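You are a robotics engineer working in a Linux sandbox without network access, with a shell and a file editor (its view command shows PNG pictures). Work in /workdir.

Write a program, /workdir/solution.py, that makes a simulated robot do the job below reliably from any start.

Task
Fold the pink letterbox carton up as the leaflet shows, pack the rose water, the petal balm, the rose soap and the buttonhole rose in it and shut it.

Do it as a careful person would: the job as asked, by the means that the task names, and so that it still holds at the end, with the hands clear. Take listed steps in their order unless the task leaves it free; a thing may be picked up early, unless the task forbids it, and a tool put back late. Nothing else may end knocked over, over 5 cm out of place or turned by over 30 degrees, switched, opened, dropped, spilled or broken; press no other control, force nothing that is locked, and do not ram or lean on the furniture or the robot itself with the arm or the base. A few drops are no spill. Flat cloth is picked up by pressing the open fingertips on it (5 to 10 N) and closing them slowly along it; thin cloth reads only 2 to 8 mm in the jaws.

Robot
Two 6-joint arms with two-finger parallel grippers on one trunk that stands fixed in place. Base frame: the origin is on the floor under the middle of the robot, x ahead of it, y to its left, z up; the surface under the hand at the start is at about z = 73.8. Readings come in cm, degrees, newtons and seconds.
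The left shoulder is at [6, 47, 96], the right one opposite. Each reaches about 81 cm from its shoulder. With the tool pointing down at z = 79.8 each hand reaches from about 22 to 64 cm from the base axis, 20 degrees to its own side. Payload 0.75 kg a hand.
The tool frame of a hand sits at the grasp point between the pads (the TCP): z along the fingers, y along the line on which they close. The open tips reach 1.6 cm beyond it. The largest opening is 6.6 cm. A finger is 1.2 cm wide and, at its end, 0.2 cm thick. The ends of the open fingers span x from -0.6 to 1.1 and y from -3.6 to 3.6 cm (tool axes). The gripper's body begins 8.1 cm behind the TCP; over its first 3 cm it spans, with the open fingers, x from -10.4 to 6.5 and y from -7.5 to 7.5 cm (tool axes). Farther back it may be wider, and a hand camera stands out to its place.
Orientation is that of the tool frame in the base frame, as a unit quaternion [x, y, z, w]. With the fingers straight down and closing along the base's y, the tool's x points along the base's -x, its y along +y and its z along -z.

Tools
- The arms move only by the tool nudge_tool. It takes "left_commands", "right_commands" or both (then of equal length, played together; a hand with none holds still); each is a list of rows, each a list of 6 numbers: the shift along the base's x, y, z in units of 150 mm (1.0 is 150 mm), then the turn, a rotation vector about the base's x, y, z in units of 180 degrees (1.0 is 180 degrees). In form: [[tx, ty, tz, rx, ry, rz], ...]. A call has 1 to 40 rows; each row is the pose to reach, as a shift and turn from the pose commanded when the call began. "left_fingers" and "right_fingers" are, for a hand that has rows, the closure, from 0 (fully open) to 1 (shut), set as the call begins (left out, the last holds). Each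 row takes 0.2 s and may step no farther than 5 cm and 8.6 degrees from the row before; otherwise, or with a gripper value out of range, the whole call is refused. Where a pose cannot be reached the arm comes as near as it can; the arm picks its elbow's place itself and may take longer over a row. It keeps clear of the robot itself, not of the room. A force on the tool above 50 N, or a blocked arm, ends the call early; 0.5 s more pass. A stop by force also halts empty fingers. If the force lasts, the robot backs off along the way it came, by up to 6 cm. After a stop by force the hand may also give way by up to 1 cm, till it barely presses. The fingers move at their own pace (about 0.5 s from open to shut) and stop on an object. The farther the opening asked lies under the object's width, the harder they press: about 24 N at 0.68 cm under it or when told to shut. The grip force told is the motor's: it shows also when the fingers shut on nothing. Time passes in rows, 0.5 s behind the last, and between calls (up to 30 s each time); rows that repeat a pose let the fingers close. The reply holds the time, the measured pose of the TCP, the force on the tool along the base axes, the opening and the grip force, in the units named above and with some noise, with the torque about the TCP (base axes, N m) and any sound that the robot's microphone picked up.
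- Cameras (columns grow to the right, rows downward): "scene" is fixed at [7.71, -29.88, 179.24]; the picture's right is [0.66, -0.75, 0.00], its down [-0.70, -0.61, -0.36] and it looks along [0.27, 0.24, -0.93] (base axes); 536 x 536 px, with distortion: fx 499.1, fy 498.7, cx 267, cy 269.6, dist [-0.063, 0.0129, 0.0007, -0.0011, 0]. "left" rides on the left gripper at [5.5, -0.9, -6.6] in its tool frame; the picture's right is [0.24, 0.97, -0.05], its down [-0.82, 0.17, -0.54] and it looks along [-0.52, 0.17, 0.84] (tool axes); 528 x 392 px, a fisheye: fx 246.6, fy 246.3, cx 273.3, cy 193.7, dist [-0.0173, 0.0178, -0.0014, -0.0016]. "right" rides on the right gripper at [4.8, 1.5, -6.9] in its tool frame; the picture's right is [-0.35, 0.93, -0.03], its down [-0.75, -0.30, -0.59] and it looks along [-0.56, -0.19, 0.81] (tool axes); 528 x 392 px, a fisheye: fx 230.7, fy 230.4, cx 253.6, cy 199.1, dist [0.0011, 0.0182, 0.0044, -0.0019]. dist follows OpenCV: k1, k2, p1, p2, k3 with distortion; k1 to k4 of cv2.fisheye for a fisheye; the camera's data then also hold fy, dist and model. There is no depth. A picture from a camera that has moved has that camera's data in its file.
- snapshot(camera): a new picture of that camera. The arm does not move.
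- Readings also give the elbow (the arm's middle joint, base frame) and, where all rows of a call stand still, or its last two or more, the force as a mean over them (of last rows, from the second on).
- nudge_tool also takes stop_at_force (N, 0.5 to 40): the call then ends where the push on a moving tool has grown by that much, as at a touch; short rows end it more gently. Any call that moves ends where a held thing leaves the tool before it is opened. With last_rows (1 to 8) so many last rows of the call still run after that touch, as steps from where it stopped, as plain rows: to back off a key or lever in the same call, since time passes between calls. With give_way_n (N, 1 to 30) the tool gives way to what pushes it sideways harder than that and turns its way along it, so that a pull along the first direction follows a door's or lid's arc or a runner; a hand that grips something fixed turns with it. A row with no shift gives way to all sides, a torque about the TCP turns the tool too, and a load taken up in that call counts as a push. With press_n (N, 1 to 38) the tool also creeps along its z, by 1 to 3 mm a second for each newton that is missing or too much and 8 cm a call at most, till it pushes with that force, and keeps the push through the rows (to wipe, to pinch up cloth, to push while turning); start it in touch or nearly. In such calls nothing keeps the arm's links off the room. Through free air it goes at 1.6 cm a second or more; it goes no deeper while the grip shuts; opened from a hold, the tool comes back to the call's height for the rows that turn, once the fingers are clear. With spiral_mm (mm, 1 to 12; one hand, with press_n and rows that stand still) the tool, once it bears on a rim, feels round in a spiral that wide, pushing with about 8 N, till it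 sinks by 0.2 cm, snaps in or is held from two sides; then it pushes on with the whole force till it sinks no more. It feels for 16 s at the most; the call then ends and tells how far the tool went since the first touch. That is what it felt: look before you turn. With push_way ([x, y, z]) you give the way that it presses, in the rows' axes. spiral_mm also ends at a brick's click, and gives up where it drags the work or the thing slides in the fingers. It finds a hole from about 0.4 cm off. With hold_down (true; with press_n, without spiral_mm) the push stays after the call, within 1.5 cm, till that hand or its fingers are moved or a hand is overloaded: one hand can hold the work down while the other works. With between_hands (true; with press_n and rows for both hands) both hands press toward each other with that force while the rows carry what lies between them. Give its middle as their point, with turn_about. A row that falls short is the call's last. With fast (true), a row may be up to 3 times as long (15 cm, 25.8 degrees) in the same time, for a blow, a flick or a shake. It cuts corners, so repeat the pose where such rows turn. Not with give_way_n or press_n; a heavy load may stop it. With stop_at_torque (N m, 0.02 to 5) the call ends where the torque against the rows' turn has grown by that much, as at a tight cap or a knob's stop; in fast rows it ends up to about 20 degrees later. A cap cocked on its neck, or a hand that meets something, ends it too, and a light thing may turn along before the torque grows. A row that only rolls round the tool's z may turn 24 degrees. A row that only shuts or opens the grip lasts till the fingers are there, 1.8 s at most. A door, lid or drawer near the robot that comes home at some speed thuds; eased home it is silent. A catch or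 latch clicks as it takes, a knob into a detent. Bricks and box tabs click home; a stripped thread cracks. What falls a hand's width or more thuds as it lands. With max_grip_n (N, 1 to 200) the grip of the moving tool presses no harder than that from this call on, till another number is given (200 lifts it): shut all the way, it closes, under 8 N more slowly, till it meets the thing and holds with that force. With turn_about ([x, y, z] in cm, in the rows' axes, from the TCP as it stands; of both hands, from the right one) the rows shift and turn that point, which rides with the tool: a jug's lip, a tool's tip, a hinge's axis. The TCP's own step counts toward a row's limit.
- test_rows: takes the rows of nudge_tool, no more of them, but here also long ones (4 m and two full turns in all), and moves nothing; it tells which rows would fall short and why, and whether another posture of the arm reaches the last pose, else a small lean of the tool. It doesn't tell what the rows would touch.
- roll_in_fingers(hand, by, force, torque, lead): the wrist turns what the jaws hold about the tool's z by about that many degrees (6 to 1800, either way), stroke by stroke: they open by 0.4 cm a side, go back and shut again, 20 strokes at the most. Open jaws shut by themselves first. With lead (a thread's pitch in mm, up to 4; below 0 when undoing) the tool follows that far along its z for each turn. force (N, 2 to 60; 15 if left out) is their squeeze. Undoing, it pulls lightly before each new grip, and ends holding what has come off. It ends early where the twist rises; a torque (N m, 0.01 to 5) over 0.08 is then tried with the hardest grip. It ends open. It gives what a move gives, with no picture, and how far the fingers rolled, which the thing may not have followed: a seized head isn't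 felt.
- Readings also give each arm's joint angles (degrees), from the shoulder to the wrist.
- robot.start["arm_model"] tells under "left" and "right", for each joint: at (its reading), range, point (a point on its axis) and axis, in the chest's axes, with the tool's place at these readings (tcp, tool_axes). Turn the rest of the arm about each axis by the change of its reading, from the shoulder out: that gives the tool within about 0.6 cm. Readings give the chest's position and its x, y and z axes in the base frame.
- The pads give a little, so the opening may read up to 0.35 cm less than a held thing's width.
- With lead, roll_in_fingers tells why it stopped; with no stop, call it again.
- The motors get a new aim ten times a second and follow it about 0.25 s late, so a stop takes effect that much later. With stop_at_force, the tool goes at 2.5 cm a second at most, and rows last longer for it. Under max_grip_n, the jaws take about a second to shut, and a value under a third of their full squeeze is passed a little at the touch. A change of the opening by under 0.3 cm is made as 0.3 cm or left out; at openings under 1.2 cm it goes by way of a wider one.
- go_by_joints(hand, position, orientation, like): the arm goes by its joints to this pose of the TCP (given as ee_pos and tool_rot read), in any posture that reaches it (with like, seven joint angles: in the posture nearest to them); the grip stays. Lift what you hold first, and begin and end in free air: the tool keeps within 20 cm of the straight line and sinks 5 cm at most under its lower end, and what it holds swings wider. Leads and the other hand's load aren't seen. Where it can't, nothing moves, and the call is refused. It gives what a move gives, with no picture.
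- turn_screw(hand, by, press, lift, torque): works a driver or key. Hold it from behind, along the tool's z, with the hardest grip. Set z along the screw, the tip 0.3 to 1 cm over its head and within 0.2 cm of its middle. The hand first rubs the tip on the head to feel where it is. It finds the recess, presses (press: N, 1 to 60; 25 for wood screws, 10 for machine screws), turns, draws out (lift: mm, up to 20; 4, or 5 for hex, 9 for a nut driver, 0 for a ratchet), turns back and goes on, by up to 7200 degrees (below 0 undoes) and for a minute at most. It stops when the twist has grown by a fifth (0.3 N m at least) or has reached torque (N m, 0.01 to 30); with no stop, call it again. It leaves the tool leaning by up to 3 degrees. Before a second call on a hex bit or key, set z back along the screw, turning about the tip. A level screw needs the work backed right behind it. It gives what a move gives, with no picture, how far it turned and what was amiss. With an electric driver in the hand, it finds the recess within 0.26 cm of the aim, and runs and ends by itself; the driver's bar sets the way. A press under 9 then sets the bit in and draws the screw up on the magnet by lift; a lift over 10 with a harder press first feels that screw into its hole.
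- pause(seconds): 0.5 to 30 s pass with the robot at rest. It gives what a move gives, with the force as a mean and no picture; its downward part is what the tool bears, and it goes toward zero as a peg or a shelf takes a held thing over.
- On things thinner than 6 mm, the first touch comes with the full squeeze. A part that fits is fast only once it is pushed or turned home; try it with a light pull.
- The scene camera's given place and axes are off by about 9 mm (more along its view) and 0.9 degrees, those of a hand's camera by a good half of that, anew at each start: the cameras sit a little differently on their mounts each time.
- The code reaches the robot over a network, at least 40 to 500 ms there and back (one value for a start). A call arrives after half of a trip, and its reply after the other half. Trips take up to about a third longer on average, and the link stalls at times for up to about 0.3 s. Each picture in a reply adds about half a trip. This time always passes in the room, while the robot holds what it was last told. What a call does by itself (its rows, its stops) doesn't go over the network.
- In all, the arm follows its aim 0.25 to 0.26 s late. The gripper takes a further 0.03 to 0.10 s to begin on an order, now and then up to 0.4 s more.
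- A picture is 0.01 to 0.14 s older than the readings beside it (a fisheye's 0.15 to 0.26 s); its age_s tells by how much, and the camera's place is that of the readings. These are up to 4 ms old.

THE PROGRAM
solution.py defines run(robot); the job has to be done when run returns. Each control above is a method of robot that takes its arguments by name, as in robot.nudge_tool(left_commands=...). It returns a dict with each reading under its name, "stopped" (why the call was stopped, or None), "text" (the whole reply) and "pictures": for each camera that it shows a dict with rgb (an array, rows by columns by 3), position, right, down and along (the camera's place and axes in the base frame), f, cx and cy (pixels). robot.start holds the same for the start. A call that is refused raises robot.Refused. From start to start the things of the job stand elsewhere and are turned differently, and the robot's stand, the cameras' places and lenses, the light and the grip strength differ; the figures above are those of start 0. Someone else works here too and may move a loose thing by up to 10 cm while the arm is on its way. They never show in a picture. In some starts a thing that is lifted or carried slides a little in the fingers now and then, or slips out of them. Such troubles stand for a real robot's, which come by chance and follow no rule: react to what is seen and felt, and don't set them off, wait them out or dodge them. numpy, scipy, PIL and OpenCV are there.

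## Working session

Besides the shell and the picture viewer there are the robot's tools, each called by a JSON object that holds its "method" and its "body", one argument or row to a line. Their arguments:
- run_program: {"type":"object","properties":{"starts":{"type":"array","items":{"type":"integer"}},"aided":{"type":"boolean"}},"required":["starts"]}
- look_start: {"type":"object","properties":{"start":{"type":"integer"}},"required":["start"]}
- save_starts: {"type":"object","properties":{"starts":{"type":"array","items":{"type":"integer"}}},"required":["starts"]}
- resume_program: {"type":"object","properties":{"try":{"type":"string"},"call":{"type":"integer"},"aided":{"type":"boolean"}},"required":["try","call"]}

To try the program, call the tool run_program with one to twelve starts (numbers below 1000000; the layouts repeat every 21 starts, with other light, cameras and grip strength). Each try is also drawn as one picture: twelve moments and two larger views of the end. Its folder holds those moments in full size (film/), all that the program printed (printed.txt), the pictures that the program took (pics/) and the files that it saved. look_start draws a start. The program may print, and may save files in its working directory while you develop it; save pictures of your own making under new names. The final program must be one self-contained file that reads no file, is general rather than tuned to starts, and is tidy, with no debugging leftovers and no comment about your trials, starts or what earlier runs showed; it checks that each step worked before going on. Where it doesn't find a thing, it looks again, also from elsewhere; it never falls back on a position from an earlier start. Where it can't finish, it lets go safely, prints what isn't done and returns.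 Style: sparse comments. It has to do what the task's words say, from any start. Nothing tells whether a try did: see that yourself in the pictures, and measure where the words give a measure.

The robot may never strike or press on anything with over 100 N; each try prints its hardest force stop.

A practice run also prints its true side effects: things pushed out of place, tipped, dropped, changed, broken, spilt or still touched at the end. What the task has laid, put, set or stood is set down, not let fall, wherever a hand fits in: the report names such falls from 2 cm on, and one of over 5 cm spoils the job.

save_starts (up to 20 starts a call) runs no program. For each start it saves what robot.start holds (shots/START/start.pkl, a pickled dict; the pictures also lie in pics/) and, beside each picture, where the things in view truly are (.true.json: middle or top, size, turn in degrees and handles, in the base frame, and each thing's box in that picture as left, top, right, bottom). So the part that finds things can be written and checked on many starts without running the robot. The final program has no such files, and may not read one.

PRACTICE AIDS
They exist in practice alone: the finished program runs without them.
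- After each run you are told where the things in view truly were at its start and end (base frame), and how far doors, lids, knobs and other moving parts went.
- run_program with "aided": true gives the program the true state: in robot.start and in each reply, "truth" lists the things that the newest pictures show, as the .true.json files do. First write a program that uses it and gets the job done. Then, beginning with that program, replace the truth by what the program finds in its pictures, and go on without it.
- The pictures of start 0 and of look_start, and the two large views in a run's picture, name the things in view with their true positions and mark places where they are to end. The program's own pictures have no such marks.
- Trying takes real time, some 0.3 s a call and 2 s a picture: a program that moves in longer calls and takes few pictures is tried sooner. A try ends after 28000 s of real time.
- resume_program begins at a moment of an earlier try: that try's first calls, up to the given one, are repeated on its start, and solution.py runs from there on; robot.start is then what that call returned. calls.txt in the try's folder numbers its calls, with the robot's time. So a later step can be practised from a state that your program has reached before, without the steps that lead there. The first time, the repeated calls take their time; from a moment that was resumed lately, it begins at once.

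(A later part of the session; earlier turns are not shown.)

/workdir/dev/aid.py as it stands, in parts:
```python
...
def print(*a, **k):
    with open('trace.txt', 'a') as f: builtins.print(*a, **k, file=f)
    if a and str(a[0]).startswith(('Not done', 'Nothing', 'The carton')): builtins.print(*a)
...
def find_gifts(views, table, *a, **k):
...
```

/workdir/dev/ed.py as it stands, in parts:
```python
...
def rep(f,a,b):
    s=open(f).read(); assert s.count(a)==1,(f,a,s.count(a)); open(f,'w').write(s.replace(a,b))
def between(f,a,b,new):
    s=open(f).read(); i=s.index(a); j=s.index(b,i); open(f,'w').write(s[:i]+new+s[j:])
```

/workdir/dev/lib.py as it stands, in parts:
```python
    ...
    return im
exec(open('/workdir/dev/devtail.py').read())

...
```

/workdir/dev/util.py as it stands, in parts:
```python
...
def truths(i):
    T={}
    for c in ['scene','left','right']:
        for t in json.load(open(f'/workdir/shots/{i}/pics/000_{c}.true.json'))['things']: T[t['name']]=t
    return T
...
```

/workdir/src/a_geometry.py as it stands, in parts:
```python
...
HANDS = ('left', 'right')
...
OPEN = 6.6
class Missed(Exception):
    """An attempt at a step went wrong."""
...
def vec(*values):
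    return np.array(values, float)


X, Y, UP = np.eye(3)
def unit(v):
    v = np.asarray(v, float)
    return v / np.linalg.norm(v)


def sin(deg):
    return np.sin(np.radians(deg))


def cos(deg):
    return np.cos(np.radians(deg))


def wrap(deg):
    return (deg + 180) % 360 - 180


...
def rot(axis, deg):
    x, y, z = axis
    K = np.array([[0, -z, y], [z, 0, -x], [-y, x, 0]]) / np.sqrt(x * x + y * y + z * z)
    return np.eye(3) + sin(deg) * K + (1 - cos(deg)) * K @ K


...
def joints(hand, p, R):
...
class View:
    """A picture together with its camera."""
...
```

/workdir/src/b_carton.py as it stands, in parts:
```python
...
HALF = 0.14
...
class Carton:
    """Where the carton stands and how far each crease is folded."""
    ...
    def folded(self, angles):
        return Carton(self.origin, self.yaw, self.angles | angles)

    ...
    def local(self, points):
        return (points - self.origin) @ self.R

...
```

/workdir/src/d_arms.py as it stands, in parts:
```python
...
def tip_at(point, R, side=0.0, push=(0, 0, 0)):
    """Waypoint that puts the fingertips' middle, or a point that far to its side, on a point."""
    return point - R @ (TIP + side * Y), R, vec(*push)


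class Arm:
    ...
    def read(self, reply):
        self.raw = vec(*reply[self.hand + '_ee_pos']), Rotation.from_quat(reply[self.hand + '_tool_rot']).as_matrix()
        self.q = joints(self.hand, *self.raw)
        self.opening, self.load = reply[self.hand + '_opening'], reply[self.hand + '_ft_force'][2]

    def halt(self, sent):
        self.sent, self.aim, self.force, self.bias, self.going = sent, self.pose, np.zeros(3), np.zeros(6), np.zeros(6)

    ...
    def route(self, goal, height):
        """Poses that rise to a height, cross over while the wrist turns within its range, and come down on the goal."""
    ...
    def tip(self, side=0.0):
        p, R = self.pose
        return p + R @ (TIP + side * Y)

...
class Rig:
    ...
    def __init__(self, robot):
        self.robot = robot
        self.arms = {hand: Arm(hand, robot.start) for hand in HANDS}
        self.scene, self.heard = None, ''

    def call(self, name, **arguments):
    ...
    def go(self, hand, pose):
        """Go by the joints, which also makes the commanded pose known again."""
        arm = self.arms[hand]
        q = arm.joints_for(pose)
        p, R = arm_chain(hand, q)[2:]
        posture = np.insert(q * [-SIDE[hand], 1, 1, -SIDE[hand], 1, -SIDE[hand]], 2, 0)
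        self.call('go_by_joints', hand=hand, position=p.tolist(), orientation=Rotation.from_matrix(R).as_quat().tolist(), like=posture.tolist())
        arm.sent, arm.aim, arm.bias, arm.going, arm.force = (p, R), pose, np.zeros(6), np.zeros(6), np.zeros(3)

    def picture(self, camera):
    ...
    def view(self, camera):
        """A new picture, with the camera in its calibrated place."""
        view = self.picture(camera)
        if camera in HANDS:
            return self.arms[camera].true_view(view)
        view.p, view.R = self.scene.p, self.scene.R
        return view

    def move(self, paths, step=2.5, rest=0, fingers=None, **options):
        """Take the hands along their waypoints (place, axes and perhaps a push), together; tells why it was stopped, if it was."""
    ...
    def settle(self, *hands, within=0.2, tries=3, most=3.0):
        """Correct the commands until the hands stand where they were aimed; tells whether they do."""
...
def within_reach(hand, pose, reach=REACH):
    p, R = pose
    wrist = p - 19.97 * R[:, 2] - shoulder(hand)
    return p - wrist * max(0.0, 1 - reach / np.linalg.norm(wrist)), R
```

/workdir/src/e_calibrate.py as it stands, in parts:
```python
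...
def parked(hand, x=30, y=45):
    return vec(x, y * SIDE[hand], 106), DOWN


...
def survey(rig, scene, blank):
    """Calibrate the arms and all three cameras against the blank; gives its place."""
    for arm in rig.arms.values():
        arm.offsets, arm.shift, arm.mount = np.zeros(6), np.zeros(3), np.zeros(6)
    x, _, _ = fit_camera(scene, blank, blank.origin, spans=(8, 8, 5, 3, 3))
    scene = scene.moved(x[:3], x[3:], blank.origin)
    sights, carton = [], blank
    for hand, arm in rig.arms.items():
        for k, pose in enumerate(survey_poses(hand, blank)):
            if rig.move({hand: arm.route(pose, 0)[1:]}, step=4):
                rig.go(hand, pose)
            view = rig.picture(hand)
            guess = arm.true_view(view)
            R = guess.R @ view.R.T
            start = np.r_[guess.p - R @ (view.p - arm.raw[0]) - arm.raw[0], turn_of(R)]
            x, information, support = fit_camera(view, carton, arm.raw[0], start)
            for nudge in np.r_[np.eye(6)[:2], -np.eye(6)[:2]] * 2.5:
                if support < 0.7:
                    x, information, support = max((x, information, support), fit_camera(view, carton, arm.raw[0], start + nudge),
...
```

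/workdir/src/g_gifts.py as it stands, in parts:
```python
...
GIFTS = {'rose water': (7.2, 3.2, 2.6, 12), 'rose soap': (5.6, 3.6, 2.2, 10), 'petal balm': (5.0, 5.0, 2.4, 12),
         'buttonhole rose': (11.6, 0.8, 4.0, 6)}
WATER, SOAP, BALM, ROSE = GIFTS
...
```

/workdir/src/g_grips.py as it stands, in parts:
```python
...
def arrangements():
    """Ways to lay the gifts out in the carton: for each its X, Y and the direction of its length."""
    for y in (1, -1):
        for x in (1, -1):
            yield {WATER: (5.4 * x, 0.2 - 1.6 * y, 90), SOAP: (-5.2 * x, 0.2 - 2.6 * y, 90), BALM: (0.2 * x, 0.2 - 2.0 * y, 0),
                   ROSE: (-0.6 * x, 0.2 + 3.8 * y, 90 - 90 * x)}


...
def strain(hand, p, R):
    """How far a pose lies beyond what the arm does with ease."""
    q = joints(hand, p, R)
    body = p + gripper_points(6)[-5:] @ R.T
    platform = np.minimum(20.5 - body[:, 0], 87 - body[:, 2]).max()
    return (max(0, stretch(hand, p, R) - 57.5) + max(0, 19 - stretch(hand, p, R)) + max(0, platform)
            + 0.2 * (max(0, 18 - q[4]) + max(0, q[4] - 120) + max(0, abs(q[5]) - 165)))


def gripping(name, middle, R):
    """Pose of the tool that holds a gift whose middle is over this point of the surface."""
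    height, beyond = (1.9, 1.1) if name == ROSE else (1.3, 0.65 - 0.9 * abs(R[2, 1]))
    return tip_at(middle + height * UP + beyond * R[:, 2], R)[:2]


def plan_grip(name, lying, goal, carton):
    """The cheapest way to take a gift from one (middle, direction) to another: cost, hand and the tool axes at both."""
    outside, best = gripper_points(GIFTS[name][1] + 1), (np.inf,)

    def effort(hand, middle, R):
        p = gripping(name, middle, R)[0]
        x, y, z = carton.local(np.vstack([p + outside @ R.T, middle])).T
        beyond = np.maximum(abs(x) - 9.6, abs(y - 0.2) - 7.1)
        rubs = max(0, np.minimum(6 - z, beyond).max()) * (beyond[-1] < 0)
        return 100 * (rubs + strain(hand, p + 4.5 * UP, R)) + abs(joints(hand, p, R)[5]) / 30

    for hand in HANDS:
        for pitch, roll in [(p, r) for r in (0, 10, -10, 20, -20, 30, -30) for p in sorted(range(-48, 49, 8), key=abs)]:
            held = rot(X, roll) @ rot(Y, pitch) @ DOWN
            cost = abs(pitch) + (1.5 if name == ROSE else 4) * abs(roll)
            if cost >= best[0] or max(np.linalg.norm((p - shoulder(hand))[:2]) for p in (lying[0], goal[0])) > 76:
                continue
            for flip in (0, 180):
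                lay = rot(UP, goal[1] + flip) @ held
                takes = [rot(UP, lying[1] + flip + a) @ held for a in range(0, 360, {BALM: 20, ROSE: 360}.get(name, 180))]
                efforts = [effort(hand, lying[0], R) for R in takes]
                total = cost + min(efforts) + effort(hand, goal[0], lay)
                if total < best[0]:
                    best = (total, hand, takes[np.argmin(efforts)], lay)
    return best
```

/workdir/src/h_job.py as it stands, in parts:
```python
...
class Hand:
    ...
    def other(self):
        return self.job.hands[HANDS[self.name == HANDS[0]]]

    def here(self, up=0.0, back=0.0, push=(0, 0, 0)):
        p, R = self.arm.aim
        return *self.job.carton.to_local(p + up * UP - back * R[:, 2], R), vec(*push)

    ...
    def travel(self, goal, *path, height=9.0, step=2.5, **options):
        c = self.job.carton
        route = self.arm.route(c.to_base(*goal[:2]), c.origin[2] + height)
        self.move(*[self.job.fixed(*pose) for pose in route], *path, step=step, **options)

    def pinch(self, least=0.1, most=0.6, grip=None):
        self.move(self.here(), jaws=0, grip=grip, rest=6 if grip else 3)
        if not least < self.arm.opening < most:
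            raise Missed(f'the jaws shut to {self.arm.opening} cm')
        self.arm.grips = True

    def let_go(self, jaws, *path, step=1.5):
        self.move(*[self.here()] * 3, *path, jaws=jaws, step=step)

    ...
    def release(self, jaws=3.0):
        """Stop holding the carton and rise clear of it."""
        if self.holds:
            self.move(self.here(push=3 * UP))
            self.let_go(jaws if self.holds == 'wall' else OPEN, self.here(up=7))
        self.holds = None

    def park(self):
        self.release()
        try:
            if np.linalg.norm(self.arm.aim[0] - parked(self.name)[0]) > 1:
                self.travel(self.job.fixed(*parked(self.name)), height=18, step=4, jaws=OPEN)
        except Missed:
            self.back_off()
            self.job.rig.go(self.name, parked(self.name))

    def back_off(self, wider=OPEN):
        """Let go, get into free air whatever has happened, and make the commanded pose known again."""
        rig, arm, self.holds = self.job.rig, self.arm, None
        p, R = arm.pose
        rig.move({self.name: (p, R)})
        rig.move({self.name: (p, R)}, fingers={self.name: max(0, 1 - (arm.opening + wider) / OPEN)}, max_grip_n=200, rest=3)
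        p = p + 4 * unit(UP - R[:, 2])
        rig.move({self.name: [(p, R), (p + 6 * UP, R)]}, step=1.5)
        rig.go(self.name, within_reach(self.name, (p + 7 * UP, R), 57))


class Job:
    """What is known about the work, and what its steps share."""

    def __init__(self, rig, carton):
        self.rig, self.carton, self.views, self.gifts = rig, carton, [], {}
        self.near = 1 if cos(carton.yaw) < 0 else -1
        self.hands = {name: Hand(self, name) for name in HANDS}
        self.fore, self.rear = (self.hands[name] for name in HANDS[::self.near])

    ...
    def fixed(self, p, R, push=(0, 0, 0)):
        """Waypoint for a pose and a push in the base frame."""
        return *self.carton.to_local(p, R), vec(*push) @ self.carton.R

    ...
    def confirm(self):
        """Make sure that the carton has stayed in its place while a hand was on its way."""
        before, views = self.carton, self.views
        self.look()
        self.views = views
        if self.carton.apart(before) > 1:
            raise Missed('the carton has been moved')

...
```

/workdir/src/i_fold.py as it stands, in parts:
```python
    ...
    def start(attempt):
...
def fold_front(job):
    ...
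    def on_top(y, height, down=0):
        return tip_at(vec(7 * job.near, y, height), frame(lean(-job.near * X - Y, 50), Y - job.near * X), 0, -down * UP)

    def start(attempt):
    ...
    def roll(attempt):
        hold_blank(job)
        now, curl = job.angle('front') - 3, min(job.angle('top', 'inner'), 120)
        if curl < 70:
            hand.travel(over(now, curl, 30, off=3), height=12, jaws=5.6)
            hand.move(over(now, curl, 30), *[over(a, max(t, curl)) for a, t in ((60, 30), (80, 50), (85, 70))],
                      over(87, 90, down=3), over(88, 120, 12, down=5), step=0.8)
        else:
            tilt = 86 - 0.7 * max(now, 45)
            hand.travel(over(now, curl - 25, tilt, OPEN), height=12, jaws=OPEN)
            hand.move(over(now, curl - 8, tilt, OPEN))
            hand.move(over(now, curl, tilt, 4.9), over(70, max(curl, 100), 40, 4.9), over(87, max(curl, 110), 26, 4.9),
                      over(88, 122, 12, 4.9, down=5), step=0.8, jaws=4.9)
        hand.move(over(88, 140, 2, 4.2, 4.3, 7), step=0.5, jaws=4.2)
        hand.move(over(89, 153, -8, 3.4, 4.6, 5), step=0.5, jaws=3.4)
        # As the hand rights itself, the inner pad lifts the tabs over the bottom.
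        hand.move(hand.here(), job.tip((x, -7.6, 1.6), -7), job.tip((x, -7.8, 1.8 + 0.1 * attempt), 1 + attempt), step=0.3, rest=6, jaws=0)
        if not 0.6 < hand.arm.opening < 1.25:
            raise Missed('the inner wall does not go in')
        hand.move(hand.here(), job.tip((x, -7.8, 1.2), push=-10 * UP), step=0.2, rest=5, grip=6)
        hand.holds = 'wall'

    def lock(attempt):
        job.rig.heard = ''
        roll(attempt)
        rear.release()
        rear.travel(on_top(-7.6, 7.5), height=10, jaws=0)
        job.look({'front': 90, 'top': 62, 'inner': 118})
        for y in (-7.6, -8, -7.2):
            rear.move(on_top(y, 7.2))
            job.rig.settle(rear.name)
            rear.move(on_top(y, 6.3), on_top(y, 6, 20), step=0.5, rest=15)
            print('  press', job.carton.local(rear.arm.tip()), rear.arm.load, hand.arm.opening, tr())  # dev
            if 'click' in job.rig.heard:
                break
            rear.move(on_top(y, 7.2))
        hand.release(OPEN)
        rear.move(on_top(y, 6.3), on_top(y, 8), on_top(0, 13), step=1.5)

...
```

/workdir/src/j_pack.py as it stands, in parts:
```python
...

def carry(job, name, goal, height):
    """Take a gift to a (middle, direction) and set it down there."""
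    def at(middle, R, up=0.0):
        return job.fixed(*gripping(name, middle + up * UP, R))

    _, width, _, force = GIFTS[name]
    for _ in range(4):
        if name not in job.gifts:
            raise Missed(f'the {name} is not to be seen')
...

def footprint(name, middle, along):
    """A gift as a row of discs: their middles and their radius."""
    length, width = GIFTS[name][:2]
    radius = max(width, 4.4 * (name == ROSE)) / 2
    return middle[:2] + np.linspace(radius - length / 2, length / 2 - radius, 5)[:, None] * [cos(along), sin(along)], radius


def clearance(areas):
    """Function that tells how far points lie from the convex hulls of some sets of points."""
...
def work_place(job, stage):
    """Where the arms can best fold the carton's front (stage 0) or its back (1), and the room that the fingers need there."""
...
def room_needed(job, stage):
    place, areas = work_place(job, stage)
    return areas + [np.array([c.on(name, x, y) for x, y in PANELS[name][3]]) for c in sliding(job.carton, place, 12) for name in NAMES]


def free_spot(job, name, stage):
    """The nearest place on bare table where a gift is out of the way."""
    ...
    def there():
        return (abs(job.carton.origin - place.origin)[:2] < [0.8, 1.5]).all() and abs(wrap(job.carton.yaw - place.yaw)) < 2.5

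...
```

```bash
cd /workdir
cat > /tmp/e.py <<'E'
import sys; sys.path.insert(0,'/workdir/dev')
from ed import *
rep('src/d_arms.py',"""        self.opening, self.load = reply[self.hand + '_opening'], reply[self.hand + '_ft_force'][2]
""","""        self.opening, self.squeeze = reply[self.hand + '_opening'], reply[self.hand + '_finger_force']
        self.load = reply[self.hand + '_ft_force'][2]
""")
rep('src/h_job.py',"""    def let_go(self""","""    def ease_grip(self, grip):
        \"\"\"Lessen the squeeze without opening; the gripper now and then leaves so small a change out.\"\"\"
        for less in (0, 1, 2):
            self.move(self.here(), jaws=0, grip=grip - less, rest=3)
            print('  ease', self.arm.squeeze, self.arm.opening)  # dev
            if self.arm.squeeze < 2 * grip:
                return
        self.move(self.here(), jaws=self.arm.opening + 0.5, rest=2)
        self.move(self.here(), jaws=0, grip=grip, rest=6)

    def let_go(self""")
between('src/h_job.py',"    def park(self):","class Job:",'''    def park(self):
        self.release()
        try:
            if np.linalg.norm(self.arm.aim[0] - parked(self.name)[0]) > 1:
                self.travel(self.job.fixed(*parked(self.name)), height=18, step=4, jaws=OPEN)
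        except Missed:
            self.back_off()
            self.job.rig.go(self.name, parked(self.name))

    def back_off(self, wider=OPEN):
        """Let go, get into free air whatever has happened, and make the commanded pose known again."""
        rig, arm, self.holds = self.job.rig, self.arm, None
        p, R = arm.pose
        if p[2] < self.job.carton.origin[2] + 26:
            rig.move({self.name: (p, R)})
            rig.move({self.name: (p, R)}, fingers={self.name: max(0, 1 - (arm.opening + wider) / OPEN)}, max_grip_n=200, rest=3)
            p = p + 4 * unit(UP - R[:, 2]) + 6 * UP
            rig.move({self.name: [(p - 6 * UP, R), (p, R)]}, step=1.5)
        if not rig.go(self.name, within_reach(self.name, (p + UP, R), 57)):
            rig.go(self.name, parked(self.name))


''')
rep('src/d_arms.py','''        """Go by the joints, which also makes the commanded pose known again."""''','''        """Go by the joints, which also makes the commanded pose known again; tells whether the robot would."""''')
rep('src/d_arms.py',"""        self.call('go_by_joints', hand=hand, position=p.tolist(), orientation=Rotation.from_matrix(R).as_quat().tolist(), like=posture.tolist())
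        arm.sent, arm.aim, arm.bias, arm.going, arm.force = (p, R), pose, np.zeros(6), np.zeros(6), np.zeros(3)
""","""        try:
            reply = self.call('go_by_joints', hand=hand, position=p.tolist(), orientation=Rotation.from_matrix(R).as_quat().tolist(),
                              like=posture.tolist())
        except Missed:
            return False
        arm.halt(arm.raw)
        if not reply['stopped']:
            arm.sent, arm.aim = (p, R), pose
        return not reply['stopped']
""")
rep('src/i_fold.py',"""        hand.move(hand.here(), job.tip((x, -7.8, 1.2), push=-10 * UP), step=0.2, rest=5, grip=6)
""","""        hand.ease_grip(6)
        hand.move(job.tip((x, -7.8, 1.2), push=-10 * UP), step=0.2, rest=3)
""")
rep('src/i_fold.py',"""        rear.travel(on_top(-7.6, 7.5), height=10, jaws=0)""","""        rear.travel(on_top(-7.7, 7.5), height=10, jaws=0)""")
rep('src/i_fold.py',"for y in (-7.6, -8, -7.2):","for y in (-7.7, -8, -7.5):")
rep('src/i_fold.py',"on_top(y, 6, 20), step","on_top(y, 6, 24), step")
rep('src/g_grips.py',"""max(0, 18 - q[4])""","""max(0, 16 - q[4])""")
between('src/g_grips.py',"def gripping(","def plan_grip",'''def gripping(name, lying, R):
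    """Pose of the tool that holds a gift lying at a (middle, direction). A leaning hand takes the rose farther from its blossom."""
    middle, along = lying[0], vec(cos(lying[1]), sin(lying[1]), 0)
    if name == ROSE:
        return tip_at(middle + (0.4 + 1.6 * abs(R[:, 2] @ along)) * along + 1.9 * UP + 1.1 * R[:, 2], R)[:2]
    return tip_at(middle + 1.3 * UP + (0.65 - 0.9 * abs(R[2, 1])) * R[:, 2], R)[:2]


def peering(p, R):
    """Pose over a grip from which the hand's camera looks steeply down on it."""
    camera = R @ vec(5.2, 0, -6.7)
    shift = 3.5 * UP - 3.5 * R[:, 2] * (R[2, 0] > -0.2)
    return p + shift + UP * max(0, 1.25 * np.linalg.norm((camera + shift)[:2]) - (camera + shift)[2]), R


''')
between('src/g_grips.py',"    def effort(","    for hand in HANDS",'''    def effort(hand, place, R):
        p = gripping(name, place, R)[0]
        x, y, z = carton.local(np.vstack([p + outside @ R.T, place[0]])).T
        beyond = np.maximum(abs(x) - 9.6, abs(y - 0.2) - 7.1)
        rubs = max(0, np.minimum(6 - z, beyond).max()) * (beyond[-1] < 0)
        return 100 * (rubs + max(strain(hand, p, R), strain(hand, p + 5 * UP, R))) + abs(joints(hand, p, R)[5]) / 30

''')
rep('src/g_grips.py',"effort(hand, lying[0], R)","effort(hand, lying, R)")
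rep('src/g_grips.py',"effort(hand, goal[0], lay)","effort(hand, goal, lay)")
between('src/j_pack.py',"def carry(","def footprint",'''def approach(job, name, goal):
    """Bring a hand over a gift and see it from close by; gives the hand and its axes for taking and for laying."""
    for _ in range(4):
        if name not in job.gifts:
            raise Missed(f'the {name} is not to be seen')
        middle, along = job.gifts[name]
        plan = plan_grip(name, job.gifts[name], goal, job.carton)
        if plan[0] > 400:
            raise Missed(f'the {name} is out of reach')
        hand, take, lay = job.hands[plan[1]], *plan[2:]
        hand.other.park()
        hand.travel(job.fixed(*peering(*gripping(name, job.gifts[name], take))), height=14, step=4, jaws=OPEN)
        job.rig.settle(hand.name, within=0.3)
        seen = find_gifts([job.rig.view(hand.name)], middle[2], (middle[:2] - 13, middle[:2] + 13), lenience=0.2)
        if name not in seen:
            raise Missed(f'the {name} is not where it seemed')
        job.gifts[name] = seen[name]
        twist = {BALM: 0, ROSE: wrap(seen[name][1] - along)}.get(name, wrap(2 * (seen[name][1] - along)) / 2)
        if np.linalg.norm(seen[name][0] - middle) < 1.5 and abs(twist) < 12:
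            return hand, rot(UP, twist) @ take, lay
    raise Missed(f'the {name} does not lie still')


def carry(job, name, goal, height):
    """Take a gift to a (middle, direction) and set it down there."""
    def at(place, R, up=0.0):
        return job.fixed(gripping(name, place, R)[0] + up * UP, R)

    _, width, _, force = GIFTS[name]
    hand, take, lay = approach(job, name, goal)
    lying = job.gifts[name]
    hand.move(at(lying, take, 4), at(lying, take), step=1.2, jaws=width + 3)
    hand.pinch(0.9 * width - 0.47, 1.1 * width + 0.5, force)
    jaws = hand.arm.opening + 1
    try:
        hand.travel(at(goal, lay, height - 2), height=height)
        job.rig.settle(hand.name)
        job.confirm()
        hand.move(at(goal, lay))
    except Missed:
        if hand.arm.opening > 0.6 * (jaws - 1):
            hand.move(hand.here(up=3))
            job.rig.go(hand.name, (gripping(name, lying, take)[0] + 12 * UP, take))
            hand.travel(at(lying, take), step=1.2)
        raise
    hand.let_go(jaws, at(goal, lay, 9))
    job.gifts[name] = goal


''')
rep('src/e_calibrate.py',"""            if rig.move({hand: arm.route(pose, 0)[1:]}, step=4):
                rig.go(hand, pose)""","""            if rig.move({hand: arm.route(pose, 0)[1:]}, step=4):
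                rig.go(hand, pose)""")
E
python3 /tmp/e.py; cat dev/ed.py; ./build.sh; cat dev/util.py | head -40
```

```text
import os; os.chdir('/workdir')
def rep(f,a,b):
    s=open(f).read(); assert s.count(a)==1,(f,a,s.count(a)); open(f,'w').write(s.replace(a,b))
def between(f,a,b,new):
    s=open(f).read(); i=s.index(a); j=s.index(b,i); open(f,'w').write(s[:i]+new+s[j:])
import numpy as np, cv2, json, pickle, glob, os
from scipy.spatial.transform import Rotation as Rot
np.set_printoptions(precision=2, suppress=True, linewidth=170)
def loadpic(path):
    d=json.load(open(path[:-4]+'.json'))
    for k in('position','right','down','along','dist'): d[k]=np.array(d[k],float)
    d['rgb']=cv2.imread(path)[:,:,::-1].copy()
    return d
def proj(pic,P):
    R=np.array([pic['right'],pic['down'],pic['along']])
    c=(P-pic['position'])@R.T
    d=pic['dist']
    if pic['model']=='fisheye':
        r=np.hypot(c[...,0],c[...,1])+1e-9; t=np.arctan2(r,c[...,2]); t2=t*t
        s=t*(1+t2*(d[0]+t2*(d[1]+t2*(d[2]+t2*d[3]))))/r
        x,y=c[...,0]*s,c[...,1]*s
    else:
        a,b=c[...,0]/c[...,2],c[...,1]/c[...,2]; r2=a*a+b*b
        k=1+r2*(d[0]+r2*(d[1]+r2*d[4]))
        x=a*k+2*d[2]*a*b+d[3]*(r2+2*a*a); y=b*k+d[2]*(r2+2*b*b)+2*d[3]*a*b
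    return np.stack([pic['f']*x+pic['cx'],pic['fy']*y+pic['cy']],-1)
def truths(i):
    T={}
    for c in ['scene','left','right']:
        for t in json.load(open(f'/workdir/shots/{i}/pics/000_{c}.true.json'))['things']: T[t['name']]=t
    return T
def start(i): return pickle.load(open(f'/workdir/shots/{i}/start.pkl','rb'))
def save(name,rgb): cv2.imwrite('/workdir/v/'+name+'.png',np.ascontiguousarray(rgb[:,:,::-1]))
def grid(ims,n):
    h=max(i.shape[0] for i in ims); w=max(i.shape[1] for i in ims)
    ims=[np.pad(i,((0,h-i.shape[0]),(0,w-i.shape[1]),(0,0))) for i in ims]
    while len(ims)%n: ims.append(np.zeros_like(ims[0]))
    return np.vstack([np.hstack(ims[k:k+n]) for k in range(0,len(ims),n)])
def lastrun(k=-1): return sorted(glob.glob('/workdir/runs/*'),key=lambda s:int(os.path.basename(s).split('_')[0]))[k]
```

```bash
cd /workdir/dev && export OMP_NUM_THREADS=1 OPENBLAS_NUM_THREADS=1; cat > simp.py <<'E'
import sys,time
from lib import *
class J: pass
for i in map(int,sys.argv[1:]) if sys.argv[1:] else range(21):
    T=truths(i); ct=T['pink letterbox carton']; tz=ct['centre'][2]-HALF
    j=J(); j.carton=Carton(vec(*ct['centre'][:2],tz),ct['yaw']); j.near=1 if cos(ct['yaw'])<0 else -1
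    s=start(i); j.views=[View(s['pictures']['scene'])]
    f=find_gifts([View(s['pictures'][c]) for c in ('scene','left','right')],tz)
    j.gifts={}
    for n in GIFTS:
        if n not in T:
            for k in (21,42):
                if n in truths(i+k): T[n]=truths(i+k)[n]
        if n not in T: continue
        a=T[n]['yaw']-90*(n==ROSE)
        if n==ROSE and n in f and cos(a-f[n][1])<0: a+=180
        j.gifts[n]=(vec(*T[n]['centre'][:2],tz),a)
    out=f'{i} c{j.carton.origin[:2].round()} {j.carton.yaw:.0f}:'
    t0=time.time()
    try:
        for stage in (0,1):
            d=clearance(room_needed(j,stage))
            for n in [n for n,l in j.gifts.items() for discs,r in [footprint(n,*l)] if d(discs)<r+1]:
                spot=free_spot(j,n,stage); p=plan_grip(n,j.gifts[n],spot,j.carton)
                out+=f' s{stage}:{n[-4:]}{j.gifts[n][0][:2].round().astype(int)}->{spot[0][:2].astype(int)}({p[0]:.0f}{p[1][0]})'; j.gifts[n]=spot
            j.carton=work_place(j,stage)[0]
            if stage==0: j.carton=j.carton.folded({'side+':90,'side-':90,'front ear+':90,'front ear-':90,'front':90,'top':90,'inner':90,'back ear+':-38,'back ear-':-38})
        slot=lambda L,n:(j.carton.at(*L[n][:2],.45),j.carton.yaw+L[n][2])
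        P=min(([ (n,*plan_grip(n,j.gifts[n],slot(L,n),j.carton)) for n in j.gifts] for L in arrangements()),key=lambda P:sum(p[1] for p in P))
        out+=' | '+' '.join(f'{p[0][-4:]}{p[1]:.0f}{p[2][0]}' for p in P)
    except Missed as e: out+=f' MISSED {e}'
    print(out,f'{time.time()-t0:.0f}s')
E
python3 simp.py
```

```text
0 c[33. -1.] 143: s0:soap[45 26]->[52 30](5l) s0:balm[58 20]->[64 28](51l) s1:rose[ 46 -42]->[ 42 -44](2r) | ater29r soap4l balm18l rose2r 1s
1 c[43. 27.] 154: s0:balm[ 36 -21]->[ 58 -28](2r) s0:rose[ 60 -16]->[ 62 -16](49r) | ater5l soap68l balm10r rose51r 1s
2 c[43.  1.] 142: s0:balm[45 27]->[32 42](3l) s0:rose[ 43 -36]->[ 36 -38](4r) s1:rose[ 36 -38]->[30 18](94r) | ater7l soap21r balm20l rose7l 1s
3 c[ 36. -15.] 149: s0:ater[44 21]->[52 30](3l) s0:balm[33 21]->[32 30](2l) | ater3l soap131r balm10l rose4r 1s
4 c[46.  5.] 179: s0:balm[42 28]->[34 32](1l) s0:rose[ 51 -31]->[ 50 -38](2r) | ater3l soap29r balm10l rose5r 1s
5 c[47. 16.] -176: s0:balm[ 42 -27]->[ 62 -22](51r) s0:rose[ 68 -11]->[ 54 -34](114r) | ater2l soap29l balm43r rose5r 2s
6 c[ 43. -16.] -5: s0:soap[34 18]->[60 24](11l) | ater145l soap9l balm20r rose6r 1s
7 c[ 41. -15.] -11: s0:balm[34 30]->[64 16](37l) s1:ater[56 28]->[62  6](124l) | ater213l soap2r balm33l rose28r 2s
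8 c[ 45. -16.] 42: | ater6r soap18l balm114l rose6r 2s
9 c[43. -3.] 163: s1:balm[ 46 -41]->[ 38 -44](0r) | ater3l soap28l balm35r rose5r 1s
10 c[43. -1.] 153: s0:ater[41 27]->[34 32](4l) s0:soap[63 21]->[54 32](28l) | ater3l soap32l balm37r rose4r 1s
11 c[48.  3.] 172: s1:ater[ 35 -35]->[ 60 -26](8r) | ater18r soap10l balm70l rose32r 2s
12 c[42.  8.] 175: s0:rose[ 54 -24]->[ 52 -34](2r) | ater28r soap3l balm10l rose3r 1s
13 c[42.  4.] -169: s0:balm[59 28]->[62 30](10l) s0:rose[ 58 -31]->[ 56 -34](2r) s1:ater[ 43 -36]->[ 64 -24](39r) | ater59r soap14l balm10l rose2r 2s
14 c[42.  0.] -178: s0:balm[63 26]->[58 30](16l) s1:rose[ 39 -37]->[ 50 -40](5r) | ater2l soap30r balm10l rose4r 1s
15 c[42. -0.] -159: s0:ater[38 30]->[30 30](1l) | ater2l soap27r balm10l rose4r 1s
16 c[42.  2.] 180: s0:balm[34 27]->[30 30](1l) s0:rose[ 55 -30]->[ 54 -36](1r) | ater12r soap53l balm10l rose5r 1s
17 c[41. -1.] 161: s0:balm[45 23]->[52 30](3l) | ater85l soap13r balm10l rose2r 1s
18 c[43.  5.] 168: s0:ater[54 25]->[56 32](5l) s0:balm[47 34]->[46 36](2l) s1:soap[ 41 -41]->[ 52 -34](6r) | ater4l soap29r balm10l rose4r 1s
19 c[43.  4.] -179: s0:soap[ 37 -31]->[ 30 -28](4r) s0:balm[51 27]->[50 36](1l) s0:rose[ 49 -33]->[ 52 -36](0r) s1:soap[ 30 -28]->[ 62 -28](28r) | ater3l soap32r balm10l rose4r 2s
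20 c[47. 13.] 165: s0:soap[34 30]->[30 32](6l) | ater30r soap4l balm10l rose3r 1s
```

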